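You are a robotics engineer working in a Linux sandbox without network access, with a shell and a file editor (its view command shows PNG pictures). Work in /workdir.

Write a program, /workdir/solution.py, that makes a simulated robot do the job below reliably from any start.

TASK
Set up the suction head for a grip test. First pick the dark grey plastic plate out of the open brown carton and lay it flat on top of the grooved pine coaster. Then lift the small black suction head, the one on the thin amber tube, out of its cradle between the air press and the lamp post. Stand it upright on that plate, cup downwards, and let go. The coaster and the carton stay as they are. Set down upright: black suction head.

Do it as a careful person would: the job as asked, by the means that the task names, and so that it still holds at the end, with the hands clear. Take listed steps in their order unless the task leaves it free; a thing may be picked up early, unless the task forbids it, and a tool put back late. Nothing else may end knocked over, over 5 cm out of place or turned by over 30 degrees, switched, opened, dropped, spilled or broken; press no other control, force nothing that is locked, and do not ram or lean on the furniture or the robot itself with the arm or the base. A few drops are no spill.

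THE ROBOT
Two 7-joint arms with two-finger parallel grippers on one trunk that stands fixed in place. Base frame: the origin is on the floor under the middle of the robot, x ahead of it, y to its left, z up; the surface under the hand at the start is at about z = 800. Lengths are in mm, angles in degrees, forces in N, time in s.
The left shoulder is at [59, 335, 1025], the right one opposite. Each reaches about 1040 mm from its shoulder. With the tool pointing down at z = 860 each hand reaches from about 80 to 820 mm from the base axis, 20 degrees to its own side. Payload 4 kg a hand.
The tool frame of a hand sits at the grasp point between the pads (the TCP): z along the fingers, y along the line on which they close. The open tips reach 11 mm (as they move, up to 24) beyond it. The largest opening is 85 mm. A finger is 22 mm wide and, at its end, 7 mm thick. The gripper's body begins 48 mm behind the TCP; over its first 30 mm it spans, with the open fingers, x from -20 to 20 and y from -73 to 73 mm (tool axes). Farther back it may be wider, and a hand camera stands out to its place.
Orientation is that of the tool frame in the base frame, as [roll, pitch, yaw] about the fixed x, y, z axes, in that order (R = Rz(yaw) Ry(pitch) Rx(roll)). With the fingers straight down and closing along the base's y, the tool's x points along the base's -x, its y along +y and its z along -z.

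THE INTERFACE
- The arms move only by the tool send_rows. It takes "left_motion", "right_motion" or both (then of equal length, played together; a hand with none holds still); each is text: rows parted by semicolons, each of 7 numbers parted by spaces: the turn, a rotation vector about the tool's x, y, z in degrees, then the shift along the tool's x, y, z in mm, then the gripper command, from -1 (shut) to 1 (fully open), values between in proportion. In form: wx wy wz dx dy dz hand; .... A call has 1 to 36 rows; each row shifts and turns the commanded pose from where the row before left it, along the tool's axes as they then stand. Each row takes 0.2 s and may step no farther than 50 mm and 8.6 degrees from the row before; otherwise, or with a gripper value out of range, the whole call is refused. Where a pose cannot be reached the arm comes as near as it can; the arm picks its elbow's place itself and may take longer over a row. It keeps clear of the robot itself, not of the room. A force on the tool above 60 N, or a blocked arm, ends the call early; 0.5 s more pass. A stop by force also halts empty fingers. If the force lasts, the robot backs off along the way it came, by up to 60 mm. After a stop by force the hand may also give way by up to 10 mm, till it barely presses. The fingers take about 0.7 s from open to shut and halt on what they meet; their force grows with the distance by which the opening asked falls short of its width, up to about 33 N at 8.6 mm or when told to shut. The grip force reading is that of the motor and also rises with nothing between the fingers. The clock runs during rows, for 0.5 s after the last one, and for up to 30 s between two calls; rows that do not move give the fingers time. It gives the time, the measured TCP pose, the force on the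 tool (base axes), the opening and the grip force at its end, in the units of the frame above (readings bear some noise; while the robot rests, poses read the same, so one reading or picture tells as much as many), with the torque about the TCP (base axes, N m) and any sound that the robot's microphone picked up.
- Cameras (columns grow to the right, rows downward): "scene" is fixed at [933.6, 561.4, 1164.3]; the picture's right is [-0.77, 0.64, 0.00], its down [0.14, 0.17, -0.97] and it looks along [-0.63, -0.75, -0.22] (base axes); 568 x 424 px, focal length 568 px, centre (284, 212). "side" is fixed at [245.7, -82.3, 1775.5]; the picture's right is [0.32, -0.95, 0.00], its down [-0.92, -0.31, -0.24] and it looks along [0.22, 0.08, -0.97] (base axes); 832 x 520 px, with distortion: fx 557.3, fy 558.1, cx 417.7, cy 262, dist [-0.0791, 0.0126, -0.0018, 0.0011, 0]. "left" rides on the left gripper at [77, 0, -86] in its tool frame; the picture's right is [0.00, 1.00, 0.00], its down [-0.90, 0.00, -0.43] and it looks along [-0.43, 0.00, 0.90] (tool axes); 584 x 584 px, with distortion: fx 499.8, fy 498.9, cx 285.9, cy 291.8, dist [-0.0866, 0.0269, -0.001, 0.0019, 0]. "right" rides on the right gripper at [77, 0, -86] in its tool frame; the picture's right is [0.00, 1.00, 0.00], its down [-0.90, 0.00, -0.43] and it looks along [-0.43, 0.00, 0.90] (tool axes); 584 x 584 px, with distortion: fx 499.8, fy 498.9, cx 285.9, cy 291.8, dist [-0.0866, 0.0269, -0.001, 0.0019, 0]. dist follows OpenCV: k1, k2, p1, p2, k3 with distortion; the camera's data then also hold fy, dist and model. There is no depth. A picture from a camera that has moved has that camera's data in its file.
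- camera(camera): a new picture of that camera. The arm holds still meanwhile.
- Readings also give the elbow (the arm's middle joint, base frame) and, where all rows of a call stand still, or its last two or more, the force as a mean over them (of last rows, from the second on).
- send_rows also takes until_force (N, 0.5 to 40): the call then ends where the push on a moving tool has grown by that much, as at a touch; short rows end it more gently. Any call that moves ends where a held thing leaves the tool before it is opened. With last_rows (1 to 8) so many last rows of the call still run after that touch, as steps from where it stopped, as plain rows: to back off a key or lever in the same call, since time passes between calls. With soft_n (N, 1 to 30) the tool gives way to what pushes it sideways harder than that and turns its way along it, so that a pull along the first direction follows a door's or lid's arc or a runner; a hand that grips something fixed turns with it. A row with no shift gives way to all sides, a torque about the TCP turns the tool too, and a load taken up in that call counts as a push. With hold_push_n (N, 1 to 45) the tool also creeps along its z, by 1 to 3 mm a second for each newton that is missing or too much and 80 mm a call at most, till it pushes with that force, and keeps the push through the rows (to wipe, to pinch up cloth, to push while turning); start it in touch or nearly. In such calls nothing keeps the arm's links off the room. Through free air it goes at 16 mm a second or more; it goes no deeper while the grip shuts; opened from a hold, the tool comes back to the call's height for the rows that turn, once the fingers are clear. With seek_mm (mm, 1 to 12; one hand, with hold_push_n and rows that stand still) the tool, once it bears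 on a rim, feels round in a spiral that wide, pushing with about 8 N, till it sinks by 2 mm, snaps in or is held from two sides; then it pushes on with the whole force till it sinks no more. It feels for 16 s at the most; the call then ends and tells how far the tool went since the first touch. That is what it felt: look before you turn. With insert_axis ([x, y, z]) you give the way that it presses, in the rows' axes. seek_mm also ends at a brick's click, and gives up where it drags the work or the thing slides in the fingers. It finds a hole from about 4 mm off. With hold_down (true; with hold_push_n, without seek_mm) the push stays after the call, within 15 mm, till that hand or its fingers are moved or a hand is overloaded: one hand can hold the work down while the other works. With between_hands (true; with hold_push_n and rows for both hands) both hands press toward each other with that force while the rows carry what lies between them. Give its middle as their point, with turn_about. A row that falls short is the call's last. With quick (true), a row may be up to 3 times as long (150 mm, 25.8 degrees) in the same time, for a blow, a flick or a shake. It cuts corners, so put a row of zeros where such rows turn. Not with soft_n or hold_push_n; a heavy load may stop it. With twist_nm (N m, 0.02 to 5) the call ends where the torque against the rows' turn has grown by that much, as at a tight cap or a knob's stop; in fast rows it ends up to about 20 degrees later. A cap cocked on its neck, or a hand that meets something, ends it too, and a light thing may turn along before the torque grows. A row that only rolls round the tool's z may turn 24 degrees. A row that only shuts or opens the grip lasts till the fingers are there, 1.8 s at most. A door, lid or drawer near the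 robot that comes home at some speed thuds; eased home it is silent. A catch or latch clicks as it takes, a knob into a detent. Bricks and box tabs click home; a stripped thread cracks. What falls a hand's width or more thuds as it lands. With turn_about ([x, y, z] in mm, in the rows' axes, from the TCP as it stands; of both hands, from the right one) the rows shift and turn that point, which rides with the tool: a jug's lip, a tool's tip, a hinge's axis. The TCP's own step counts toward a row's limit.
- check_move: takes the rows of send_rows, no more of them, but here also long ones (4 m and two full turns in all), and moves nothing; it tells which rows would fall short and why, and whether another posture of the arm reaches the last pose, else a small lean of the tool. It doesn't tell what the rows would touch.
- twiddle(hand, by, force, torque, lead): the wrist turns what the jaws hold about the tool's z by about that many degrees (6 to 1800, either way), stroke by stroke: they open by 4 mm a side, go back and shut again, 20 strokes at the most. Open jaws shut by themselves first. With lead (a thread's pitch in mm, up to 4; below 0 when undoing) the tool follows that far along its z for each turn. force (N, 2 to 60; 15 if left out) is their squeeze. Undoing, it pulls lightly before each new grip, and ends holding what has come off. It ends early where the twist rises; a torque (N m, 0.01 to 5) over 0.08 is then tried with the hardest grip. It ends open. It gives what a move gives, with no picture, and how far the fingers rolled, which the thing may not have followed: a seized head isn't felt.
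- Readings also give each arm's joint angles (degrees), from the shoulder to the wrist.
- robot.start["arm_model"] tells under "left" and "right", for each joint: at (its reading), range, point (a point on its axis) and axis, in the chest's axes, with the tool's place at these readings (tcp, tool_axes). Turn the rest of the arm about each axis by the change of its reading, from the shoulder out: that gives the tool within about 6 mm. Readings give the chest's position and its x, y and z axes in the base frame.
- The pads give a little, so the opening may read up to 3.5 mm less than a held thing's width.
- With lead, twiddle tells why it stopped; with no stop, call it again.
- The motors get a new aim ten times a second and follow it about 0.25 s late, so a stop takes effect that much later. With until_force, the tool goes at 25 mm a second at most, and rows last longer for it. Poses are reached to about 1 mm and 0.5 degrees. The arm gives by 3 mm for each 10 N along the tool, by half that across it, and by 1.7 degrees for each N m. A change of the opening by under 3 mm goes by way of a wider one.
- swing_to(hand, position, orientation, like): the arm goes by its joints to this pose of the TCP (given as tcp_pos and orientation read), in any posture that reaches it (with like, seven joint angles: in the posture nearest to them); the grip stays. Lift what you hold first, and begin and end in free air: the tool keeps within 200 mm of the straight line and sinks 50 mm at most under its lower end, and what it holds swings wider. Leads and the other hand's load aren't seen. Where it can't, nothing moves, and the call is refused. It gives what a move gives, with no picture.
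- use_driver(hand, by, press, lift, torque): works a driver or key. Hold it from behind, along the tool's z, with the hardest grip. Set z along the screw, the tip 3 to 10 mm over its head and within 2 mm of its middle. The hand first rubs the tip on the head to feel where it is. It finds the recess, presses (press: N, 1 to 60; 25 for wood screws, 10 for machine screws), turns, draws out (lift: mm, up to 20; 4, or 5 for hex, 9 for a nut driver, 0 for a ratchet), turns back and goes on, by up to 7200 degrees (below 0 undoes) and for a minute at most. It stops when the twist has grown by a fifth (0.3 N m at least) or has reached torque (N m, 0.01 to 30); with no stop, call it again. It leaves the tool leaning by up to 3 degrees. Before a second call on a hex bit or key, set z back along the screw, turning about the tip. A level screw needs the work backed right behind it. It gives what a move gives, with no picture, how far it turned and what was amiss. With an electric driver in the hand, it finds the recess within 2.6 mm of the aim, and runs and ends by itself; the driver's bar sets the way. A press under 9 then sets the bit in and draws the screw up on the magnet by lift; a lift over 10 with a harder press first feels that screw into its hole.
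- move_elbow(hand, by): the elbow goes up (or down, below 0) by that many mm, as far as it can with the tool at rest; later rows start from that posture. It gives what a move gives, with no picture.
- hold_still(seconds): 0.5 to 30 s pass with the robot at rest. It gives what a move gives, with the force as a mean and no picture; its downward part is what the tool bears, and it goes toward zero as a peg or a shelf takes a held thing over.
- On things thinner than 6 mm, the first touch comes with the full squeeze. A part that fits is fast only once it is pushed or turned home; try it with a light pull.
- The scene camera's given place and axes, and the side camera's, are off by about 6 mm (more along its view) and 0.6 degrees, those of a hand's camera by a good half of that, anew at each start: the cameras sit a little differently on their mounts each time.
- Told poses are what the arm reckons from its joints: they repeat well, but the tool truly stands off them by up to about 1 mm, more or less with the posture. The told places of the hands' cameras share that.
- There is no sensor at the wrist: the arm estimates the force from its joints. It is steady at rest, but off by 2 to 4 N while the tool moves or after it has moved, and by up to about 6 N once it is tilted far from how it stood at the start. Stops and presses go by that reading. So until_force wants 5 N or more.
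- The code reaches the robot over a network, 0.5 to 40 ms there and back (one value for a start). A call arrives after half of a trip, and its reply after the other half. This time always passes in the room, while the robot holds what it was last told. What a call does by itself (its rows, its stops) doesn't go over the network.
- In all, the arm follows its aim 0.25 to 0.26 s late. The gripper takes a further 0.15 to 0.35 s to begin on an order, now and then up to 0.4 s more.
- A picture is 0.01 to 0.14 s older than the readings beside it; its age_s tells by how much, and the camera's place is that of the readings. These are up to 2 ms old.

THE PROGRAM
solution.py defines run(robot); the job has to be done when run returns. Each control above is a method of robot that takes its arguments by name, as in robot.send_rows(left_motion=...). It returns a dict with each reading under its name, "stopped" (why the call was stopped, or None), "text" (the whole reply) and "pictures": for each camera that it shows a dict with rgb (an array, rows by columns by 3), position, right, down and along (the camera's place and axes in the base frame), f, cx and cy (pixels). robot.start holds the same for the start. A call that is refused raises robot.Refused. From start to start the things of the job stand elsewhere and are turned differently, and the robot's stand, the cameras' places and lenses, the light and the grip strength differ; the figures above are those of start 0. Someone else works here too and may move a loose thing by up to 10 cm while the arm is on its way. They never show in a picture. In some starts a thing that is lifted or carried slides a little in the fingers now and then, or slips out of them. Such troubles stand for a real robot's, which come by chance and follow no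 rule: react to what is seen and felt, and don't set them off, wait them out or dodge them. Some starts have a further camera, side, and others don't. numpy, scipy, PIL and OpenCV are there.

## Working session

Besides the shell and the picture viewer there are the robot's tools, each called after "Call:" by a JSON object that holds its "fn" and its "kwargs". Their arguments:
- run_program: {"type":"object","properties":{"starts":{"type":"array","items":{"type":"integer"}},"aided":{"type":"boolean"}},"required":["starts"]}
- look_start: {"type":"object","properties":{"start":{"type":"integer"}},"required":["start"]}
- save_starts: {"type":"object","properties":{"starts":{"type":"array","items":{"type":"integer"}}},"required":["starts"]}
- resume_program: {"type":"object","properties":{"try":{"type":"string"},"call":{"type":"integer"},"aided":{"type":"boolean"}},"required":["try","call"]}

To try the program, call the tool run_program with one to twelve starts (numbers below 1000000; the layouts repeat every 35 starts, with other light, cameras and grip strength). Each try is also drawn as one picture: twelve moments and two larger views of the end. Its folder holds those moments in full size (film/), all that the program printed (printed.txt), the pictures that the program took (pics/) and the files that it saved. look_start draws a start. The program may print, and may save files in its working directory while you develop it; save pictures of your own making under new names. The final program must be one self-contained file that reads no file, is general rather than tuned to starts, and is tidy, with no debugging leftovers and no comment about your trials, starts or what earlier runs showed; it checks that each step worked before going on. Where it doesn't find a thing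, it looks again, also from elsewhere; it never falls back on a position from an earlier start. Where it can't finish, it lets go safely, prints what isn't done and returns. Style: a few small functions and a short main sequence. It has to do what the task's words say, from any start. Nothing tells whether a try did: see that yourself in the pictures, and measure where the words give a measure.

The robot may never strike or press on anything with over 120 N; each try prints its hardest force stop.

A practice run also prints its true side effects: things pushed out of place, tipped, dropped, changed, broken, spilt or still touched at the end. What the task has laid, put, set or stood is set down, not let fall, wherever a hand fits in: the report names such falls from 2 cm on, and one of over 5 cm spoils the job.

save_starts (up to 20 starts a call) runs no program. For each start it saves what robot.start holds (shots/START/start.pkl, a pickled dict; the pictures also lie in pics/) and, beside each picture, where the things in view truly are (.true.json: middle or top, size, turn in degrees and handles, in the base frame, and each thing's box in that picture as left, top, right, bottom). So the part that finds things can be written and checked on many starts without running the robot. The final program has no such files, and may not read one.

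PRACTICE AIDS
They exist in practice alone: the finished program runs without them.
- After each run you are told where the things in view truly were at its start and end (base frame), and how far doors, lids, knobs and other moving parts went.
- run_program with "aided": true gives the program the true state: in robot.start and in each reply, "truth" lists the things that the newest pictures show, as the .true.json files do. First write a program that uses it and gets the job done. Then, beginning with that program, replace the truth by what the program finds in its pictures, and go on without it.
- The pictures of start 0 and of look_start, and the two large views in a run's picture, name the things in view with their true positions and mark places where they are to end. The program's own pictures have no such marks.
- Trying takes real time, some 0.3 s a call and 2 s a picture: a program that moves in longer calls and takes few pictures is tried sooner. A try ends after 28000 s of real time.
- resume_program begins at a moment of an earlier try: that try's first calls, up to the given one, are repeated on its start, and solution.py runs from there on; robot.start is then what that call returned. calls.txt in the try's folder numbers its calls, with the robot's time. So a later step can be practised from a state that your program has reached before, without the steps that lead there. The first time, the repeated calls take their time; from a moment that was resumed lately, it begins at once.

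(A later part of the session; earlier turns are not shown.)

```bash
cd /workdir && sed -n 261,520p prog.py
```

```text
            free, free_rating = picture.fit(shape, found, (8, 8, 20, 24, 24, 8))
            if free_rating > max(rating, shape.least) + 0.15:
                found, rating = free, free_rating
        return found if rating >= shape.least else None


# The work station; "nest" is the coaster's frame

BENCH = 800
PLATE_IN_CARTON = BENCH + 4 + PLATE.thickness
COASTER_TOP = BENCH + 70
HEAD_IN_CRADLE = BENCH + 108
HEAD_HEIGHT = 46
CLEAR_HEIGHT = BENCH + 165
APPROACH = 27  # the last stretch down goes by feel

WORKING_POSTURE = [82, 30, 60, 80, -35, 80, 68]
OVER_BENCH = aim(380, 60, 1050, 90, 10)
OVER_STATION = aim(500, -85, 1130, 0, 35)

# Tool poses in the nest's frame: the way in between the press and the lamp post, and two viewpoints.
LOW_BEFORE_GAP = aim(-275, 70, 20, 50, 10)
HIGH_BEFORE_GAP = aim(-195, 5, 135, 15, 10)
BEFORE_NEST = aim(-70, -5, 145, 0, 16)
BESIDE_NEST = aim(-35, -50, 115, 0, 10)
OVER_CRADLE = aim(-25, -85, 100, 0, 6)

# pose: of the tool in the thing's frame; hover: height for the last look; near: what that look covers.
Grasp = namedtuple("Grasp", "shape pose opening width hover near")
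PLATE_GRASP = Grasp(PLATE, aim(0, 0, -12.2, 0, 10) @ pose(z=-21), 60, 51, 65, (40, 40, 0, 0, 0, 30))
HEAD_GRASP = Grasp(HEAD, aim(4.5, 0, -17, 0, 14) @ pose(z=-24), 28, 16.5, 25, (12, 12, 0, 0, 0, 0))


# Finding things

def search(hand, shape, views):
    """Look from one viewpoint after another; a view is (viewpoint, middle of the area, span)."""
    for viewpoint, around, span in views:
        if distance(hand.pose, viewpoint) > 3:
            hand.move(viewpoint)
        found = hand.find(shape, around, span)
        if found is not None:
            return found
    raise Trouble(f"the {shape.name} is nowhere to be seen")


def find_coaster(hand):
    area = pose(690, -115, COASTER_TOP), (130, 150, 0, 0, 0, 45)
    return search(hand, COASTER, [(pose(x, y) @ OVER_STATION, *area) for x, y in ((0, 0), (45, 10), (-40, 10))])


def on_bench_side(nest, frame):
    return between(nest, frame)[0, 3] < -150


def find_plate(hand, nest):
    """In the carton, elsewhere on the free strip of the bench or about the coaster; the nearer side first."""
    level = PLATE_IN_CARTON - COASTER_TOP
    bench = [(nest @ aim(-290, y, 180, 90, 10), nest @ pose(-320, y + 10, level), (115, 130, 0, 0, 0, 90))
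             for y in (190, 300, 70)]
    station = [(viewpoint, nest @ pose(z=PLATE.thickness), (70, 70, 0, 0, 0, 90))
               for viewpoint in (OVER_STATION, nest @ BESIDE_NEST)]
    return search(hand, PLATE, bench + station if on_bench_side(nest, hand.pose) else station[::-1] + bench)


def find_head(hand, nest, plate):
    """In or near its cradle, or else standing on the plate."""
    cradle = nest @ pose(0, -115, HEAD_IN_CRADLE - COASTER_TOP, yaw=-90), (70, 70, 0, 0, 0, 60)
    on_plate = plate @ pose(z=HEAD_HEIGHT, yaw=-45), (35, 25, 0, 0, 0, 60)
    return search(hand, HEAD, [(nest @ OVER_CRADLE, *cradle), (nest @ BESIDE_NEST, *on_plate),
                               (nest @ BESIDE_NEST, *cradle), (nest @ BEFORE_NEST, *on_plate)])


# Handling things

def reach_round(hand, grasp, place):
    """Lower the open fingers round the thing; if one lands on something, try a little to either side."""
    for aside in (0, 3.5, -3.5):
        goal = place @ grasp.pose @ pose(y=aside)
        hand.move(raised(goal, grasp.hover - 5))
        if hand.feel(goal, 5, 9) < 5:
            return goal
    raise Trouble(f"the fingers do not get round the {grasp.shape.name}")


def pick(hand, grasp, place, lift):
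    """Look once more from close by, grip the thing and lift it."""
    hand.opening = grasp.opening
    hand.move(*(raised(place @ grasp.pose, grasp.hover + extra) for extra in (20, 0)))
    place = hand.find(grasp.shape, place, grasp.near)
    if place is None:
        raise Trouble(f"the {grasp.shape.name} is no longer where it was")
    goal = reach_round(hand, grasp, place)
    hand.grasp, hand.trail = grasp, [goal]
    hand.jaws(0)
    check_grip(hand)
    hand.move(raised(goal, 8), raised(goal, lift), step=10)
    check_grip(hand)


def check_grip(hand):
    if not hand.holds():
        raise Trouble(f"the {hand.grasp.shape.name} is not between the fingers")


def plate_slide(hand):
    """How far the plate has slid down in the fingers."""
    check_grip(hand)
    gripped = hand.pose @ np.linalg.inv(PLATE_GRASP.pose)
    seen = hand.find(PLATE, raised(gripped, -5), (4, 2, 10, 0, 4, 0))
    if seen is None:
        raise Trouble("the plate has shifted in the fingers")
    return gripped[2, 3] - seen[2, 3]


def set_down(hand, goal):
    """Lower the load towards the tool pose until it bears on what is below, let go and rise."""
    if distance(hand.pose, goal) > APPROACH:
        hand.move(raised(goal, APPROACH), step=15)
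    left = np.inf
    for _ in range(4):
        before, left = left, hand.feel(raised(goal, -6), 1.8, 6)
        if left < 2 or before - left < 2:
            break
    check_grip(hand)
    hand.jaws(hand.grasp.opening + 5)
    hand.move(raised(hand.pose, 40), step=12)


def back_off(hand):
    """Take any load back along the way it came and set it down, then raise the hand."""
    if hand.holds() and hand.trail:
        source, *way = hand.trail
        hand.trail = []
        if way:
            hand.move(*reversed(way), step=25)
        set_down(hand, source)
    if hand.opening == 0:
        hand.jaws(min(hand.width + 12, WIDEST))
    hand.move(raised(hand.pose, max(CLEAR_HEIGHT - hand.pose[2, 3], 0)), step=15)
    hand.jaws(PLATE_GRASP.opening + 5)  # out of the camera's way


def let_go(hand):
    """The last resort: set any load down on whatever is below it."""
    if hand.opening == 0:
        start = hand.pose
        if hand.holds():
            hand.feel(raised(start, BENCH + 20 - start[2, 3]), 3, 6)
        hand.jaws(min(hand.width + 12, WIDEST))
        hand.feel(raised(start, 20), 5, 20)


# The job

def get_ready(hand):
    """Clear the left hand away and bring the right one over the bench, clear of the lamp post."""
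    Hand(hand.robot, "left").move(aim(330, 480, 1150, -130, 0))
    hand.move(aim(340, -100, 1100, heading_of(hand.pose), 0))
    hand.swing(OVER_BENCH, WORKING_POSTURE)


def set_up_camera(hand):
    """Take white from the steel bench, and the camera's true place from the fingers in its picture."""
    rgb = hand.look().rgb.reshape(-1, 3)
    lit = rgb[rgb.max(axis=1) < 245]
    hand.gains = 165 / np.median(lit[lit.min(axis=1) >= np.percentile(lit.min(axis=1), 25)], axis=0)
    for viewpoint in (OVER_BENCH, pose(y=-90) @ OVER_BENCH, pose(-50, 120) @ OVER_BENCH):
        hand.move(viewpoint)
        seen = hand.find(FINGERS, hand.pose, (10, 10, 14, 0, 0, 0))
        if seen is not None:
            hand.mount_error = -between(hand.pose, seen)[:3, 3]
            return
    raise Trouble("the hand's camera does not show the fingers")


def lay_plate(hand, nest):
    """Give the pose of the plate lying on the coaster."""
    plate = find_plate(hand, nest)
    on_bench = on_bench_side(nest, plate)
    pick(hand, PLATE_GRASP, facing(plate, 60 if on_bench else -30), 62)
    if on_bench:
        hand.move(nest @ LOW_BEFORE_GAP)
        if plate_slide(hand) > 3.5:
            print("The plate has slid in the fingers; taking a new grip on the bench.")
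            below = pose(*hand.pose[:2, 3], BENCH + PLATE.thickness, yaw=heading_of(hand.pose))
            set_down(hand, below @ PLATE_GRASP.pose)
            pick(hand, PLATE_GRASP, below, 62)
        hand.move(nest @ HIGH_BEFORE_GAP, nest @ BEFORE_NEST)
    area = nest, (100, 100, 0, 0, 0, 30)
    place = raised(search(hand, COASTER, [(nest @ pose(x) @ BEFORE_NEST, *area) for x in (0, -30)]), PLATE.thickness)
    hand.move(raised(place @ PLATE_GRASP.pose, 70))
    set_down(hand, place @ PLATE_GRASP.pose)
    area = place, (30, 30, 0, 0, 0, 30)
    plate = search(hand, PLATE, [(raised(hand.pose, 35), *area), (nest @ BESIDE_NEST, *area)])
    if distance(plate, place) > 12:
        raise Trouble("the plate does not lie on the middle of the coaster")
    return plate


def stand_head(hand, nest, plate):
    pick(hand, HEAD_GRASP, find_head(hand, nest, plate), 50)
    place = plate @ pose(z=HEAD_HEIGHT, yaw=-35)  # the fitting points the way that the tube runs
    hand.trail = [place @ HEAD_GRASP.pose]  # the cradle is too tight a place to put it back
    set_down(hand, place @ HEAD_GRASP.pose)
    area = place, (12, 12, 0, 0, 0, 25)
    search(hand, HEAD, [(nest @ viewpoint, *area) for viewpoint in (BESIDE_NEST, BEFORE_NEST)])


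def attempt(step, hand, *known):
    """Do a step; after a trouble, back off and begin it anew with a fresh look."""
    for tries_left in range(4, -1, -1):
        try:
            return step(hand, *known)
        except Trouble as trouble:
            print(f"Trouble: {trouble}.")
            back_off(hand)
            if not tries_left:
                raise


def run(robot):
    hand = Hand(robot, "right")
    to_do = ["the plate is not laid on the coaster", "the suction head is not stood on the plate"]
    try:
        get_ready(hand)
        set_up_camera(hand)
        nest = find_coaster(hand)
        plate = attempt(lay_plate, hand, nest)
        to_do.pop(0)
        attempt(stand_head, hand, nest, plate)
        to_do.pop(0)
        hand.move(nest @ BEFORE_NEST, OVER_STATION)
    except (Trouble, robot.Refused) as trouble:
        print(f"Stopped: {trouble}.")
        let_go(hand)
    print(f"Not done: {' and '.join(to_do)}." if to_do else "Done: the suction head stands on the plate.")
```

```bash
cd /workdir && cp prog.py solution.py && cp p1.py p1_v6.py && cp p2.py p2_v6.py && python -m py_compile solution.py && (python -m pyflakes solution.py 2>/dev/null || echo "no pyflakes") && grep -n -i -E "truth|open\(|debug|start [0-9]|run [0-9]" solution.py; md5sum solution.py prog.py
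```

```text
no pyflakes
86a76b3e9fcf6c102fa2ca43f5eb8dbd  solution.py
86a76b3e9fcf6c102fa2ca43f5eb8dbd  prog.py
```

Call:
{"fn": "run_program", "kwargs": {"starts": [200,201,202,203,204,205,206,207,208,209,210,211]}}

```text
start 200: the program ran to its end; ended at 73 s after 44 calls; force stops 0; side effects: none; picture: runs/017_start200/film.png
truly, at the start (base frame, mm): grey plastic plate middle [356.0, 45.0, 811.0], turned -90.0 degrees; grooved pine coaster middle [669.0, -165.0, 864.0], turned -90.0 degrees; black suction head middle [653.0, -295.0, 885.0], turned -90.0 degrees; pine blank middle [572.0, 247.0, 834.0], turned -88.0 degrees; coaster carton middle [356.0, 45.0, 822.0], turned -90.0 degrees; pine blank middle [571.0, 247.0, 822.0], turned -88.0 degrees; pine blank middle [572.0, 247.0, 810.0], turned -90.0 degrees; press platen middle [651.0, -43.0, 946.0], slid to -0.0 (shut 0.0, open 70.0); blue parts box middle [570.0, 305.0, 822.0], turned -90.0 degrees; pine blank middle [569.0, 362.0, 834.0], turned -89.0 degrees; clamp pad middle [527.0, -134.0, 830.0], slid to -0.0 (shut 0.0, open 30.0); pine blank middle [571.0, 364.0, 822.0], turned -91.0 degrees; cork scrap middle [607.0, -388.0, 879.0], turned -90.0 degrees; pine blank middle [570.0, 362.0, 810.0], turned -88.0 degrees; cork scrap middle [627.0, -389.0, 879.0], turned -90.0 degrees; blue glue dauber middle [690.0, 245.0, 826.0], turned -80.0 degrees
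truly, at the end (base frame, mm): grey plastic plate middle [671.0, -164.0, 877.0], turned 180.0 degrees; grooved pine coaster middle [669.0, -165.0, 864.0], turned -90.0 degrees; black suction head middle [681.0, -170.0, 908.0], turned -35.0 degrees; press platen middle [651.0, -43.0, 946.0], slid to -0.0 (shut 0.0, open 70.0); clamp pad middle [527.0, -134.0, 830.0], slid to -0.0 (shut 0.0, open 30.0); transfer pusher middle [681.0, -269.0, 873.0], slid to -0.0 (shut 0.0, open 122.0); coaster carton middle [356.0, 45.0, 822.0], turned -90.0 degrees; cork scrap middle [607.0, -388.0, 879.0], turned -90.0 degrees; pine blank middle [569.0, 362.0, 834.0], turned -89.0 degrees; cork scrap middle [627.0, -389.0, 879.0], turned -90.0 degrees; pine blank middle [571.0, 364.0, 822.0], turned -91.0 degrees; pine blank middle [570.0, 362.0, 810.0], turned -88.0 degrees
truly, parts that move: press platen slides from 0 (shut) to 70 (open) mm: -0 at the start, -0 to -0 on the way, -0 at the end; clamp pad slides from 0 (shut) to 30 (open) mm: -0 at the start, -0 to -0 on the way, -0 at the end; transfer pusher slides from 0 (shut) to 122 (open) mm: -0 at the start, -0 to -0 on the way, -0 at the end; fittings drawer slides from 0 (shut) to 340 (open) mm: 0 at the start, 0 to 0 on the way, 0 at the end; feeder pusher slides from 0 (shut) to 106 (open) mm: -0 at the start, -0 to -0 on the way, -0 at the end
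Done: the suction head stands on the plate.

start 201: the program ran to its end; ended at 69 s after 44 calls; force stops 0; side effects: none; picture: runs/017_start201/film.png
truly, at the start (base frame, mm): grey plastic plate middle [356.0, 95.0, 811.0], turned -90.0 degrees; grooved pine coaster middle [669.0, -115.0, 864.0], turned -90.0 degrees; black suction head middle [653.0, -245.0, 885.0], turned -90.0 degrees; coaster carton middle [356.0, 95.0, 822.0], turned -90.0 degrees; pine blank middle [572.0, 297.0, 834.0], turned -88.0 degrees; clamp pad middle [527.0, -84.0, 830.0], slid to -0.0 (shut 0.0, open 30.0); pine blank middle [571.0, 297.0, 822.0], turned -88.0 degrees; pine blank middle [572.0, 297.0, 810.0], turned -90.0 degrees; press platen middle [651.0, 7.0, 946.0], slid to -0.0 (shut 0.0, open 70.0); cork scrap middle [607.0, -338.0, 879.0], turned -90.0 degrees; cork scrap middle [627.0, -339.0, 879.0], turned -90.0 degrees; blue parts box middle [570.0, 355.0, 822.0], turned -90.0 degrees; transfer pusher middle [681.0, -219.0, 873.0], slid to -0.0 (shut 0.0, open 122.0); pine blank middle [569.0, 412.0, 834.0], turned -89.0 degrees; short grey plastic strip middle [536.0, -368.0, 808.0], turned -90.0 degrees; pine blank middle [571.0, 414.0, 822.0], turned -91.0 degrees
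truly, at the end (base frame, mm): grey plastic plate middle [669.0, -114.0, 877.0], turned 180.0 degrees; grooved pine coaster middle [670.0, -115.0, 864.0], turned -90.0 degrees; black suction head middle [680.0, -122.0, 908.0], turned -36.0 degrees; press platen middle [651.0, 7.0, 946.0], slid to -0.0 (shut 0.0, open 70.0); clamp pad middle [527.0, -84.0, 830.0], slid to -0.0 (shut 0.0, open 30.0); transfer pusher middle [681.0, -219.0, 873.0], slid to -0.0 (shut 0.0, open 122.0); cork scrap middle [607.0, -338.0, 879.0], turned -90.0 degrees; cork scrap middle [627.0, -339.0, 879.0], turned -90.0 degrees; coaster carton middle [356.0, 95.0, 822.0], turned -90.0 degrees; pine blank middle [569.0, 412.0, 834.0], turned -89.0 degrees; pine blank middle [571.0, 414.0, 822.0], turned -91.0 degrees; pine blank middle [570.0, 412.0, 810.0], turned -88.0 degrees; blue parts box middle [570.0, 355.0, 822.0], turned -90.0 degrees; pine blank middle [572.0, 297.0, 834.0], turned -88.0 degrees; pine blank middle [571.0, 297.0, 822.0], turned -88.0 degrees
truly, parts that move: clamp pad slides from 0 (shut) to 30 (open) mm: -0 at the start, -0 to -0 on the way, -0 at the end; press platen slides from 0 (shut) to 70 (open) mm: -0 at the start, -0 to -0 on the way, -0 at the end; transfer pusher slides from 0 (shut) to 122 (open) mm: -0 at the start, -0 to -0 on the way, -0 at the end; fittings drawer slides from 0 (shut) to 340 (open) mm: 0 at the start, 0 to 0 on the way, 0 at the end; feeder pusher slides from 0 (shut) to 106 (open) mm: -0 at the start, -0 to -0 on the way, -0 at the end
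Done: the suction head stands on the plate.

start 202: the program ran to its end; ended at 72 s after 44 calls; force stops 0; side effects: none; picture: runs/017_start202/film.png
truly, at the start (base frame, mm): grey plastic plate middle [363.0, 95.0, 811.0], turned -90.0 degrees; grooved pine coaster middle [669.0, -114.0, 864.0], turned -90.0 degrees; black suction head middle [653.0, -245.0, 885.0], turned -90.0 degrees; clamp pad middle [527.0, -84.0, 830.0], slid to -0.0 (shut 0.0, open 30.0); cork scrap middle [607.0, -337.0, 879.0], turned -90.0 degrees; cork scrap middle [627.0, -339.0, 879.0], turned -90.0 degrees; transfer pusher middle [681.0, -219.0, 873.0], slid to -0.0 (shut 0.0, open 122.0); press platen middle [651.0, 7.0, 946.0], slid to -0.0 (shut 0.0, open 70.0); short grey plastic strip middle [543.0, -368.0, 808.0], turned -90.0 degrees; coaster carton middle [363.0, 95.0, 822.0], turned -90.0 degrees; clear acrylic offcut middle [444.0, -354.0, 755.0], turned -108.0 degrees; pine blank middle [572.0, 297.0, 834.0], turned -88.0 degrees; pine blank middle [571.0, 297.0, 822.0], turned -88.0 degrees; long grey plastic bar middle [543.0, -431.0, 809.0], turned -90.0 degrees; pine blank middle [572.0, 297.0, 810.0], turned -90.0 degrees; blue parts box middle [570.0, 355.0, 822.0], turned -90.0 degrees
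truly, at the end (base frame, mm): grey plastic plate middle [668.0, -113.0, 877.0], turned -180.0 degrees; grooved pine coaster middle [670.0, -115.0, 864.0], turned -90.0 degrees; black suction head middle [678.0, -121.0, 908.0], turned -35.0 degrees; press platen middle [651.0, 7.0, 946.0], slid to -0.0 (shut 0.0, open 70.0); clamp pad middle [527.0, -84.0, 830.0], slid to -0.0 (shut 0.0, open 30.0); transfer pusher middle [681.0, -219.0, 873.0], slid to -0.0 (shut 0.0, open 122.0); cork scrap middle [607.0, -337.0, 879.0], turned -90.0 degrees; cork scrap middle [627.0, -339.0, 879.0], turned -90.0 degrees; coaster carton middle [363.0, 95.0, 822.0], turned -90.0 degrees; pine blank middle [569.0, 412.0, 834.0], turned -89.0 degrees; pine blank middle [570.0, 414.0, 822.0], turned -90.0 degrees; cork pad middle [565.0, 565.0, 811.0], turned -90.0 degrees; pine blank middle [570.0, 412.0, 810.0], turned -88.0 degrees; green cork tray middle [565.0, 565.0, 809.0], turned -90.0 degrees; short grey plastic strip middle [543.0, -368.0, 808.0], turned -90.0 degrees; blue parts box middle [570.0, 355.0, 822.0], turned -90.0 degrees
truly, parts that move: clamp pad slides from 0 (shut) to 30 (open) mm: -0 at the start, -0 to -0 on the way, -0 at the end; transfer pusher slides from 0 (shut) to 122 (open) mm: -0 at the start, -0 to -0 on the way, -0 at the end; press platen slides from 0 (shut) to 70 (open) mm: -0 at the start, -0 to -0 on the way, -0 at the end; feeder pusher slides from 0 (shut) to 106 (open) mm: -0 at the start, -0 to -0 on the way, -0 at the end
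Done: the suction head stands on the plate.

start 203: the program ran to its end; ended at 70 s after 44 calls; force stops 0; side effects: none; picture: runs/017_start203/film.png
truly, at the start (base frame, mm): grey plastic plate middle [362.0, 95.0, 811.0], turned -90.0 degrees; grooved pine coaster middle [669.0, -115.0, 864.0], turned -90.0 degrees; black suction head middle [653.0, -245.0, 885.0], turned -90.0 degrees; coaster carton middle [362.0, 95.0, 822.0], turned -90.0 degrees; press platen middle [651.0, 7.0, 946.0], slid to -0.0 (shut 0.0, open 70.0); pine blank middle [572.0, 297.0, 834.0], turned -88.0 degrees; cork scrap middle [607.0, -338.0, 879.0], turned -90.0 degrees; clamp pad middle [527.0, -84.0, 830.0], slid to -0.0 (shut 0.0, open 30.0); pine blank middle [571.0, 297.0, 822.0], turned -88.0 degrees; pine blank middle [572.0, 297.0, 810.0], turned -90.0 degrees; cork scrap middle [627.0, -339.0, 879.0], turned -90.0 degrees; transfer pusher middle [681.0, -219.0, 873.0], slid to -0.0 (shut 0.0, open 122.0); blue parts box middle [570.0, 355.0, 822.0], turned -90.0 degrees; short grey plastic strip middle [542.0, -368.0, 808.0], turned -90.0 degrees; pine blank middle [569.0, 412.0, 834.0], turned -89.0 degrees; clear acrylic offcut middle [444.0, -354.0, 755.0], turned -108.0 degrees
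truly, at the end (base frame, mm): grey plastic plate middle [671.0, -113.0, 877.0], turned -180.0 degrees; grooved pine coaster middle [669.0, -115.0, 864.0], turned -90.0 degrees; black suction head middle [683.0, -120.0, 908.0], turned -35.0 degrees; press platen middle [651.0, 7.0, 946.0], slid to -0.0 (shut 0.0, open 70.0); clamp pad middle [527.0, -84.0, 830.0], slid to -0.0 (shut 0.0, open 30.0); transfer pusher middle [681.0, -219.0, 873.0], slid to -0.0 (shut 0.0, open 122.0); cork scrap middle [607.0, -338.0, 879.0], turned -90.0 degrees; cork scrap middle [627.0, -339.0, 879.0], turned -90.0 degrees; coaster carton middle [362.0, 95.0, 822.0], turned -90.0 degrees; pine blank middle [569.0, 412.0, 834.0], turned -89.0 degrees; pine blank middle [571.0, 414.0, 822.0], turned -91.0 degrees; cork pad middle [565.0, 565.0, 811.0], turned -90.0 degrees; pine blank middle [570.0, 412.0, 810.0], turned -88.0 degrees; cork pad middle [566.0, 563.0, 808.0], turned -93.0 degrees; green cork tray middle [565.0, 565.0, 809.0], turned -90.0 degrees; short grey plastic strip middle [542.0, -368.0, 808.0], turned -90.0 degrees
truly, parts that move: press platen slides from 0 (shut) to 70 (open) mm: -0 at the start, -0 to -0 on the way, -0 at the end; clamp pad slides from 0 (shut) to 30 (open) mm: -0 at the start, -0 to -0 on the way, -0 at the end; transfer pusher slides from 0 (shut) to 122 (open) mm: -0 at the start, -0 to -0 on the way, -0 at the end; red swing clamp lever turns from 0 (shut) to 85 (open) degrees: 85 at the start, 85 to 85 on the way, 85 at the end
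Done: the suction head stands on the plate.

start 204: the program ran to its end; ended at 69 s after 44 calls; force stops 0; side effects: none; picture: runs/017_start204/film.png
truly, at the start (base frame, mm): grey plastic plate middle [408.0, 95.0, 811.0], turned -90.0 degrees; grooved pine coaster middle [719.0, -114.0, 864.0], turned -90.0 degrees; black suction head middle [703.0, -245.0, 885.0], turned -90.0 degrees; coaster carton middle [408.0, 95.0, 822.0], turned -90.0 degrees; clamp pad middle [577.0, -84.0, 830.0], slid to -0.0 (shut 0.0, open 30.0); press platen middle [701.0, 7.0, 946.0], slid to -0.0 (shut 0.0, open 70.0); cork scrap middle [657.0, -337.0, 879.0], turned -90.0 degrees; pine blank middle [622.0, 297.0, 834.0], turned -88.0 degrees; pine blank middle [621.0, 297.0, 822.0], turned -88.0 degrees; cork scrap middle [677.0, -339.0, 879.0], turned -90.0 degrees; transfer pusher middle [731.0, -219.0, 873.0], slid to -0.0 (shut 0.0, open 122.0); pine blank middle [622.0, 297.0, 810.0], turned -90.0 degrees; short grey plastic strip middle [588.0, -368.0, 808.0], turned -90.0 degrees; clear acrylic offcut middle [494.0, -354.0, 755.0], turned -108.0 degrees; blue parts box middle [620.0, 355.0, 822.0], turned -90.0 degrees; pine blank middle [619.0, 412.0, 834.0], turned -89.0 degrees
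truly, at the end (base frame, mm): grey plastic plate middle [719.0, -113.0, 877.0], turned -180.0 degrees; grooved pine coaster middle [720.0, -114.0, 864.0], turned -90.0 degrees; black suction head middle [730.0, -120.0, 908.0], turned -35.0 degrees; press platen middle [701.0, 7.0, 946.0], slid to -0.0 (shut 0.0, open 70.0); clamp pad middle [577.0, -84.0, 830.0], slid to -0.0 (shut 0.0, open 30.0); transfer pusher middle [731.0, -219.0, 873.0], slid to -0.0 (shut 0.0, open 122.0); coaster carton middle [408.0, 95.0, 822.0], turned -90.0 degrees; cork scrap middle [657.0, -337.0, 879.0], turned -90.0 degrees; cork scrap middle [677.0, -339.0, 879.0], turned -90.0 degrees; pine blank middle [619.0, 412.0, 834.0], turned -89.0 degrees; pine blank middle [620.0, 414.0, 822.0], turned -90.0 degrees
truly, parts that move: clamp pad slides from 0 (shut) to 30 (open) mm: -0 at the start, -0 to -0 on the way, -0 at the end; press platen slides from 0 (shut) to 70 (open) mm: -0 at the start, -0 to -0 on the way, -0 at the end; transfer pusher slides from 0 (shut) to 122 (open) mm: -0 at the start, -0 to -0 on the way, -0 at the end; fittings drawer slides from 0 (shut) to 340 (open) mm: 0 at the start, 0 to 0 on the way, 0 at the end; feeder pusher slides from 0 (shut) to 106 (open) mm: -0 at the start, -0 to -0 on the way, -0 at the end
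Done: the suction head stands on the plate.

start 205: the program ran to its end; ended at 69 s after 45 calls; force stops 0; side effects: none; picture: runs/017_start205/film.png
truly, at the start (base frame, mm): grey plastic plate middle [408.0, 145.0, 811.0], turned -90.0 degrees; grooved pine coaster middle [719.0, -65.0, 864.0], turned -90.0 degrees; black suction head middle [703.0, -195.0, 885.0], turned -90.0 degrees; coaster carton middle [408.0, 145.0, 822.0], turned -90.0 degrees; clamp pad middle [577.0, -34.0, 830.0], slid to -0.0 (shut 0.0, open 30.0); press platen middle [701.0, 57.0, 946.0], slid to -0.0 (shut 0.0, open 70.0); cork scrap middle [657.0, -288.0, 879.0], turned -90.0 degrees; cork scrap middle [677.0, -289.0, 879.0], turned -90.0 degrees; transfer pusher middle [731.0, -169.0, 873.0], slid to -0.0 (shut 0.0, open 122.0); short grey plastic strip middle [588.0, -318.0, 808.0], turned -90.0 degrees; pine blank middle [622.0, 347.0, 834.0], turned -88.0 degrees; clear acrylic offcut middle [494.0, -304.0, 755.0], turned -108.0 degrees; pine blank middle [621.0, 347.0, 822.0], turned -88.0 degrees; long grey plastic bar middle [588.0, -381.0, 809.0], turned -90.0 degrees; pine blank middle [622.0, 347.0, 810.0], turned -90.0 degrees; blue parts box middle [620.0, 405.0, 822.0], turned -90.0 degrees
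truly, at the end (base frame, mm): grey plastic plate middle [720.0, -65.0, 877.0], turned 180.0 degrees; grooved pine coaster middle [720.0, -65.0, 864.0], turned -90.0 degrees; black suction head middle [728.0, -72.0, 908.0], turned -37.0 degrees; press platen middle [701.0, 57.0, 946.0], slid to -0.0 (shut 0.0, open 70.0); clamp pad middle [577.0, -34.0, 830.0], slid to -0.0 (shut 0.0, open 30.0); transfer pusher middle [731.0, -169.0, 873.0], slid to -0.0 (shut 0.0, open 122.0); cork scrap middle [657.0, -288.0, 879.0], turned -90.0 degrees; cork scrap middle [677.0, -289.0, 879.0], turned -90.0 degrees; coaster carton middle [408.0, 145.0, 822.0], turned -90.0 degrees; short grey plastic strip middle [588.0, -318.0, 808.0], turned -90.0 degrees; pine blank middle [619.0, 462.0, 834.0], turned -89.0 degrees; clear acrylic offcut middle [494.0, -304.0, 755.0], turned -108.0 degrees; pine blank middle [621.0, 464.0, 822.0], turned -91.0 degrees; long grey plastic bar middle [588.0, -381.0, 809.0], turned -90.0 degrees; pine blank middle [620.0, 462.0, 810.0], turned -88.0 degrees
truly, parts that move: clamp pad slides from 0 (shut) to 30 (open) mm: -0 at the start, -0 to -0 on the way, -0 at the end; press platen slides from 0 (shut) to 70 (open) mm: -0 at the start, -0 to -0 on the way, -0 at the end; transfer pusher slides from 0 (shut) to 122 (open) mm: -0 at the start, -0 to -0 on the way, -0 at the end; red swing clamp lever turns from 0 (shut) to 85 (open) degrees: 85 at the start, 85 to 85 on the way, 85 at the end
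Done: the suction head stands on the plate.

start 206: the program ran to its end; ended at 69 s after 44 calls; force stops 0; side effects: none; picture: runs/017_start206/film.png
truly, at the start (base frame, mm): grey plastic plate middle [360.0, 95.0, 811.0], turned -90.0 degrees; grooved pine coaster middle [669.0, -114.0, 864.0], turned -90.0 degrees; black suction head middle [653.0, -245.0, 885.0], turned -90.0 degrees; clamp pad middle [527.0, -84.0, 830.0], slid to -0.0 (shut 0.0, open 30.0); press platen middle [651.0, 7.0, 946.0], slid to -0.0 (shut 0.0, open 70.0); cork scrap middle [607.0, -337.0, 879.0], turned -90.0 degrees; transfer pusher middle [681.0, -219.0, 873.0], slid to -0.0 (shut 0.0, open 122.0); cork scrap middle [627.0, -339.0, 879.0], turned -90.0 degrees; coaster carton middle [360.0, 95.0, 822.0], turned -90.0 degrees; pine blank middle [572.0, 297.0, 834.0], turned -88.0 degrees; pine blank middle [571.0, 297.0, 822.0], turned -88.0 degrees; short grey plastic strip middle [540.0, -368.0, 808.0], turned -90.0 degrees; pine blank middle [572.0, 297.0, 810.0], turned -90.0 degrees; clear acrylic offcut middle [444.0, -354.0, 755.0], turned -108.0 degrees; blue parts box middle [570.0, 355.0, 822.0], turned -90.0 degrees; pine blank middle [569.0, 412.0, 834.0], turned -89.0 degrees
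truly, at the end (base frame, mm): grey plastic plate middle [674.0, -115.0, 877.0], turned 179.0 degrees; grooved pine coaster middle [669.0, -114.0, 864.0], turned -90.0 degrees; black suction head middle [685.0, -122.0, 908.0], turned -36.0 degrees; press platen middle [651.0, 7.0, 946.0], slid to -0.0 (shut 0.0, open 70.0); clamp pad middle [527.0, -84.0, 830.0], slid to -0.0 (shut 0.0, open 30.0); transfer pusher middle [681.0, -219.0, 873.0], slid to -0.0 (shut 0.0, open 122.0); cork scrap middle [607.0, -337.0, 879.0], turned -90.0 degrees; cork scrap middle [627.0, -339.0, 879.0], turned -90.0 degrees; coaster carton middle [360.0, 95.0, 822.0], turned -90.0 degrees; pine blank middle [569.0, 412.0, 834.0], turned -89.0 degrees; pine blank middle [570.0, 414.0, 822.0], turned -90.0 degrees; cork pad middle [565.0, 565.0, 811.0], turned -90.0 degrees; pine blank middle [570.0, 412.0, 810.0], turned -88.0 degrees; green cork tray middle [565.0, 565.0, 809.0], turned -90.0 degrees; short grey plastic strip middle [540.0, -368.0, 808.0], turned -90.0 degrees; blue parts box middle [570.0, 355.0, 822.0], turned -90.0 degrees
truly, parts that move: clamp pad slides from 0 (shut) to 30 (open) mm: -0 at the start, -0 to -0 on the way, -0 at the end; press platen slides from 0 (shut) to 70 (open) mm: -0 at the start, -0 to -0 on the way, -0 at the end; transfer pusher slides from 0 (shut) to 122 (open) mm: -0 at the start, -0 to -0 on the way, -0 at the end; fittings drawer slides from 0 (shut) to 340 (open) mm: 0 at the start, 0 to 0 on the way, 0 at the end; packing drawer slides from 0 (shut) to 340 (open) mm: 0 at the start, 0 to 0 on the way, 0 at the end; feeder pusher slides from 0 (shut) to 106 (open) mm: -0 at the start, -0 to -0 on the way, -0 at the end
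Done: the suction head stands on the plate.

start 207: the program ran to its end; ended at 72 s after 44 calls; force stops 0; side effects: none; picture: runs/017_start207/film.png
truly, at the start (base frame, mm): grey plastic plate middle [364.0, 45.0, 811.0], turned -90.0 degrees; grooved pine coaster middle [669.0, -165.0, 864.0], turned -90.0 degrees; black suction head middle [653.0, -295.0, 885.0], turned -90.0 degrees; coaster carton middle [364.0, 45.0, 822.0], turned -90.0 degrees; press platen middle [651.0, -43.0, 946.0], slid to -0.0 (shut 0.0, open 70.0); clamp pad middle [527.0, -134.0, 830.0], slid to -0.0 (shut 0.0, open 30.0); cork scrap middle [607.0, -388.0, 879.0], turned -90.0 degrees; cork scrap middle [627.0, -389.0, 879.0], turned -90.0 degrees; transfer pusher middle [681.0, -269.0, 873.0], slid to -0.0 (shut 0.0, open 122.0); pine blank middle [572.0, 247.0, 834.0], turned -88.0 degrees; short grey plastic strip middle [544.0, -418.0, 808.0], turned -90.0 degrees; pine blank middle [571.0, 247.0, 822.0], turned -88.0 degrees; pine blank middle [572.0, 247.0, 810.0], turned -90.0 degrees; clear acrylic offcut middle [444.0, -404.0, 755.0], turned -108.0 degrees; long grey plastic bar middle [544.0, -481.0, 809.0], turned -90.0 degrees; blue parts box middle [570.0, 305.0, 822.0], turned -90.0 degrees
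truly, at the end (base frame, mm): grey plastic plate middle [673.0, -165.0, 877.0], turned 180.0 degrees; grooved pine coaster middle [670.0, -165.0, 864.0], turned -90.0 degrees; black suction head middle [683.0, -172.0, 908.0], turned -35.0 degrees; press platen middle [651.0, -43.0, 946.0], slid to -0.0 (shut 0.0, open 70.0); clamp pad middle [527.0, -134.0, 830.0], slid to -0.0 (shut 0.0, open 30.0); transfer pusher middle [681.0, -269.0, 873.0], slid to -0.0 (shut 0.0, open 122.0); coaster carton middle [364.0, 44.0, 822.0], turned -90.0 degrees; cork scrap middle [607.0, -388.0, 879.0], turned -90.0 degrees; pine blank middle [569.0, 362.0, 834.0], turned -89.0 degrees; cork scrap middle [627.0, -389.0, 879.0], turned -90.0 degrees; cork pad middle [565.0, 515.0, 811.0], turned -90.0 degrees; cork pad middle [566.0, 513.0, 808.0], turned -93.0 degrees; cork pad middle [566.0, 516.0, 805.0], turned -88.0 degrees; green cork tray middle [565.0, 515.0, 809.0], turned -90.0 degrees; pine blank middle [571.0, 364.0, 822.0], turned -91.0 degrees; pine blank middle [570.0, 362.0, 810.0], turned -88.0 degrees
truly, parts that move: press platen slides from 0 (shut) to 70 (open) mm: -0 at the start, -0 to -0 on the way, -0 at the end; clamp pad slides from 0 (shut) to 30 (open) mm: -0 at the start, -0 to -0 on the way, -0 at the end; transfer pusher slides from 0 (shut) to 122 (open) mm: -0 at the start, -0 to -0 on the way, -0 at the end
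Done: the suction head stands on the plate.

start 208: the program ran to its end; ended at 70 s after 44 calls; force stops 0; side effects: none; picture: runs/017_start208/film.png
truly, at the start (base frame, mm): grey plastic plate middle [366.0, 95.0, 811.0], turned -90.0 degrees; grooved pine coaster middle [669.0, -115.0, 864.0], turned -90.0 degrees; black suction head middle [653.0, -245.0, 885.0], turned -90.0 degrees; coaster carton middle [366.0, 95.0, 822.0], turned -90.0 degrees; press platen middle [651.0, 7.0, 946.0], slid to -0.0 (shut 0.0, open 70.0); clamp pad middle [527.0, -84.0, 830.0], slid to -0.0 (shut 0.0, open 30.0); pine blank middle [572.0, 297.0, 834.0], turned -88.0 degrees; pine blank middle [571.0, 297.0, 822.0], turned -88.0 degrees; pine blank middle [572.0, 297.0, 810.0], turned -90.0 degrees; transfer pusher middle [681.0, -219.0, 873.0], slid to -0.0 (shut 0.0, open 122.0); cork scrap middle [627.0, -339.0, 879.0], turned -90.0 degrees; blue parts box middle [570.0, 355.0, 822.0], turned -90.0 degrees; pine blank middle [569.0, 412.0, 834.0], turned -89.0 degrees; pine blank middle [571.0, 414.0, 822.0], turned -91.0 degrees; blue glue dauber middle [690.0, 295.0, 826.0], turned -80.0 degrees; short grey plastic strip middle [546.0, -368.0, 808.0], turned -90.0 degrees
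truly, at the end (base frame, mm): grey plastic plate middle [669.0, -113.0, 877.0], turned 180.0 degrees; grooved pine coaster middle [669.0, -115.0, 864.0], turned -90.0 degrees; black suction head middle [682.0, -120.0, 908.0], turned -35.0 degrees; press platen middle [651.0, 7.0, 946.0], slid to -0.0 (shut 0.0, open 70.0); clamp pad middle [527.0, -84.0, 830.0], slid to -0.0 (shut 0.0, open 30.0); transfer pusher middle [681.0, -219.0, 873.0], slid to -0.0 (shut 0.0, open 122.0); cork scrap middle [627.0, -339.0, 879.0], turned -90.0 degrees; coaster carton middle [366.0, 95.0, 822.0], turned -90.0 degrees; pine blank middle [569.0, 412.0, 834.0], turned -89.0 degrees; pine blank middle [571.0, 414.0, 822.0], turned -91.0 degrees; cork pad middle [565.0, 565.0, 811.0], turned -90.0 degrees; pine blank middle [570.0, 412.0, 810.0], turned -88.0 degrees; cork pad middle [566.0, 563.0, 808.0], turned -93.0 degrees; green cork tray middle [565.0, 565.0, 809.0], turned -90.0 degrees; blue parts box middle [570.0, 355.0, 822.0], turned -90.0 degrees; pine blank middle [572.0, 297.0, 834.0], turned -88.0 degrees
truly, parts that move: press platen slides from 0 (shut) to 70 (open) mm: -0 at the start, -0 to -0 on the way, -0 at the end; clamp pad slides from 0 (shut) to 30 (open) mm: -0 at the start, -0 to -0 on the way, -0 at the end; transfer pusher slides from 0 (shut) to 122 (open) mm: -0 at the start, -0 to -0 on the way, -0 at the end; fittings drawer slides from 0 (shut) to 340 (open) mm: 0 at the start, 0 to 0 on the way, 0 at the end; feeder pusher slides from 0 (shut) to 106 (open) mm: -0 at the start, -0 to -0 on the way, -0 at the end; red swing clamp lever turns from 0 (shut) to 85 (open) degrees: 85 at the start, 85 to 85 on the way, 85 at the end
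Done: the suction head stands on the plate.

start 209: the program ran to its end; ended at 69 s after 44 calls; force stops 0; side effects: none; picture: runs/017_start209/film.png
truly, at the start (base frame, mm): grey plastic plate middle [366.0, 95.0, 811.0], turned -90.0 degrees; grooved pine coaster middle [669.0, -115.0, 864.0], turned -90.0 degrees; black suction head middle [653.0, -245.0, 885.0], turned -90.0 degrees; clamp pad middle [527.0, -84.0, 830.0], slid to -0.0 (shut 0.0, open 30.0); press platen middle [651.0, 7.0, 946.0], slid to -0.0 (shut 0.0, open 70.0); coaster carton middle [366.0, 95.0, 822.0], turned -90.0 degrees; cork scrap middle [607.0, -338.0, 879.0], turned -90.0 degrees; transfer pusher middle [681.0, -219.0, 873.0], slid to -0.0 (shut 0.0, open 122.0); pine blank middle [572.0, 297.0, 834.0], turned -88.0 degrees; cork scrap middle [627.0, -339.0, 879.0], turned -90.0 degrees; pine blank middle [571.0, 297.0, 822.0], turned -88.0 degrees; pine blank middle [572.0, 297.0, 810.0], turned -90.0 degrees; short grey plastic strip middle [546.0, -368.0, 808.0], turned -90.0 degrees; blue parts box middle [570.0, 355.0, 822.0], turned -90.0 degrees; clear acrylic offcut middle [444.0, -354.0, 755.0], turned -108.0 degrees; pine blank middle [569.0, 412.0, 834.0], turned -89.0 degrees
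truly, at the end (base frame, mm): grey plastic plate middle [674.0, -114.0, 877.0], turned 180.0 degrees; grooved pine coaster middle [670.0, -115.0, 864.0], turned -90.0 degrees; black suction head middle [683.0, -121.0, 908.0], turned -35.0 degrees; press platen middle [651.0, 7.0, 946.0], slid to -0.0 (shut 0.0, open 70.0); clamp pad middle [527.0, -84.0, 830.0], slid to -0.0 (shut 0.0, open 30.0); transfer pusher middle [681.0, -219.0, 873.0], slid to -0.0 (shut 0.0, open 122.0); cork scrap middle [607.0, -338.0, 879.0], turned -90.0 degrees; cork scrap middle [627.0, -339.0, 879.0], turned -90.0 degrees; coaster carton middle [366.0, 95.0, 822.0], turned -90.0 degrees; pine blank middle [569.0, 412.0, 834.0], turned -89.0 degrees; pine blank middle [571.0, 414.0, 822.0], turned -91.0 degrees; cork pad middle [565.0, 565.0, 811.0], turned -90.0 degrees; pine blank middle [570.0, 412.0, 810.0], turned -88.0 degrees; cork pad middle [566.0, 563.0, 808.0], turned -93.0 degrees; green cork tray middle [565.0, 565.0, 809.0], turned -90.0 degrees; short grey plastic strip middle [546.0, -368.0, 808.0], turned -90.0 degrees
truly, parts that move: clamp pad slides from 0 (shut) to 30 (open) mm: -0 at the start, -0 to -0 on the way, -0 at the end; press platen slides from 0 (shut) to 70 (open) mm: -0 at the start, -0 to -0 on the way, -0 at the end; transfer pusher slides from 0 (shut) to 122 (open) mm: -0 at the start, -0 to -0 on the way, -0 at the end
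Done: the suction head stands on the plate.

start 210: the program ran to its end; ended at 70 s after 44 calls; force stops 0; side effects: none; picture: runs/017_start210/film.png
truly, at the start (base frame, mm): grey plastic plate middle [354.0, 95.0, 811.0], turned -90.0 degrees; grooved pine coaster middle [669.0, -115.0, 864.0], turned -90.0 degrees; black suction head middle [653.0, -245.0, 885.0], turned -90.0 degrees; coaster carton middle [354.0, 95.0, 822.0], turned -90.0 degrees; cork scrap middle [607.0, -338.0, 879.0], turned -90.0 degrees; clamp pad middle [527.0, -84.0, 830.0], slid to -0.0 (shut 0.0, open 30.0); pine blank middle [572.0, 297.0, 834.0], turned -88.0 degrees; cork scrap middle [627.0, -339.0, 879.0], turned -90.0 degrees; pine blank middle [571.0, 297.0, 822.0], turned -88.0 degrees; press platen middle [651.0, 7.0, 946.0], slid to -0.0 (shut 0.0, open 70.0); pine blank middle [572.0, 297.0, 810.0], turned -90.0 degrees; short grey plastic strip middle [534.0, -368.0, 808.0], turned -90.0 degrees; transfer pusher middle [681.0, -219.0, 873.0], slid to -0.0 (shut 0.0, open 122.0); clear acrylic offcut middle [444.0, -354.0, 755.0], turned -108.0 degrees; blue parts box middle [570.0, 355.0, 822.0], turned -90.0 degrees; long grey plastic bar middle [534.0, -431.0, 809.0], turned -90.0 degrees
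truly, at the end (base frame, mm): grey plastic plate middle [671.0, -116.0, 877.0], turned -180.0 degrees; grooved pine coaster middle [669.0, -115.0, 864.0], turned -90.0 degrees; black suction head middle [680.0, -125.0, 908.0], turned -35.0 degrees; press platen middle [651.0, 7.0, 946.0], slid to -0.0 (shut 0.0, open 70.0); clamp pad middle [527.0, -84.0, 830.0], slid to -0.0 (shut 0.0, open 30.0); transfer pusher middle [681.0, -219.0, 873.0], slid to -0.0 (shut 0.0, open 122.0); cork scrap middle [607.0, -338.0, 879.0], turned -90.0 degrees; cork scrap middle [627.0, -339.0, 879.0], turned -90.0 degrees; coaster carton middle [354.0, 95.0, 822.0], turned -90.0 degrees; pine blank middle [569.0, 412.0, 834.0], turned -89.0 degrees; pine blank middle [571.0, 414.0, 822.0], turned -91.0 degrees; cork pad middle [565.0, 565.0, 811.0], turned -90.0 degrees; pine blank middle [570.0, 412.0, 810.0], turned -88.0 degrees; cork pad middle [566.0, 563.0, 808.0], turned -93.0 degrees; green cork tray middle [565.0, 565.0, 809.0], turned -90.0 degrees; short grey plastic strip middle [534.0, -368.0, 808.0], turned -90.0 degrees
truly, parts that move: clamp pad slides from 0 (shut) to 30 (open) mm: -0 at the start, -0 to -0 on the way, -0 at the end; press platen slides from 0 (shut) to 70 (open) mm: -0 at the start, -0 to -0 on the way, -0 at the end; transfer pusher slides from 0 (shut) to 122 (open) mm: -0 at the start, -0 to -0 on the way, -0 at the end; fittings drawer slides from 0 (shut) to 340 (open) mm: 0 at the start, 0 to 0 on the way, 0 at the end
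Done: the suction head stands on the plate.

start 211: the program ran to its end; ended at 70 s after 44 calls; force stops 0; side effects: none; picture: runs/017_start211/film.png
truly, at the start (base frame, mm): grey plastic plate middle [411.0, 145.0, 811.0], turned -90.0 degrees; grooved pine coaster middle [719.0, -65.0, 864.0], turned -90.0 degrees; black suction head middle [703.0, -195.0, 885.0], turned -90.0 degrees; clamp pad middle [577.0, -34.0, 830.0], slid to -0.0 (shut 0.0, open 30.0); coaster carton middle [411.0, 145.0, 822.0], turned -90.0 degrees; cork scrap middle [657.0, -288.0, 879.0], turned -90.0 degrees; cork scrap middle [677.0, -289.0, 879.0], turned -90.0 degrees; short grey plastic strip middle [591.0, -318.0, 808.0], turned -90.0 degrees; press platen middle [701.0, 57.0, 946.0], slid to -0.0 (shut 0.0, open 70.0); clear acrylic offcut middle [494.0, -304.0, 755.0], turned -108.0 degrees; transfer pusher middle [731.0, -169.0, 873.0], slid to -0.0 (shut 0.0, open 122.0); long grey plastic bar middle [591.0, -381.0, 809.0], turned -90.0 degrees; pine blank middle [622.0, 347.0, 834.0], turned -88.0 degrees; pine blank middle [621.0, 347.0, 822.0], turned -88.0 degrees; pine blank middle [622.0, 347.0, 810.0], turned -90.0 degrees; blue parts box middle [620.0, 405.0, 822.0], turned -90.0 degrees
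truly, at the end (base frame, mm): grey plastic plate middle [720.0, -64.0, 877.0], turned 180.0 degrees; grooved pine coaster middle [719.0, -65.0, 864.0], turned -90.0 degrees; black suction head middle [732.0, -73.0, 908.0], turned -36.0 degrees; press platen middle [701.0, 57.0, 946.0], slid to -0.0 (shut 0.0, open 70.0); clamp pad middle [577.0, -34.0, 830.0], slid to -0.0 (shut 0.0, open 30.0); transfer pusher middle [731.0, -169.0, 873.0], slid to -0.0 (shut 0.0, open 122.0); cork scrap middle [657.0, -288.0, 879.0], turned -90.0 degrees; cork scrap middle [677.0, -289.0, 879.0], turned -90.0 degrees; coaster carton middle [411.0, 145.0, 822.0], turned -90.0 degrees; short grey plastic strip middle [591.0, -318.0, 808.0], turned -90.0 degrees; pine blank middle [619.0, 462.0, 834.0], turned -89.0 degrees; clear acrylic offcut middle [494.0, -304.0, 755.0], turned -108.0 degrees; pine blank middle [621.0, 464.0, 822.0], turned -91.0 degrees; work lamp button middle [504.0, -252.0, 1541.0], slid to -0.0 (shut 0.0, open 4.0); long grey plastic bar middle [591.0, -381.0, 809.0], turned -90.0 degrees; pine blank middle [620.0, 462.0, 810.0], turned -88.0 degrees
truly, parts that move: clamp pad slides from 0 (shut) to 30 (open) mm: -0 at the start, -0 to -0 on the way, -0 at the end; press platen slides from 0 (shut) to 70 (open) mm: -0 at the start, -0 to -0 on the way, -0 at the end; transfer pusher slides from 0 (shut) to 122 (open) mm: -0 at the start, -0 to -0 on the way, -0 at the end; work lamp button slides from 0 (shut) to 4 (open) mm: -0 at the start, -0 to -0 on the way, -0 at the end
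Done: the suction head stands on the plate.
```

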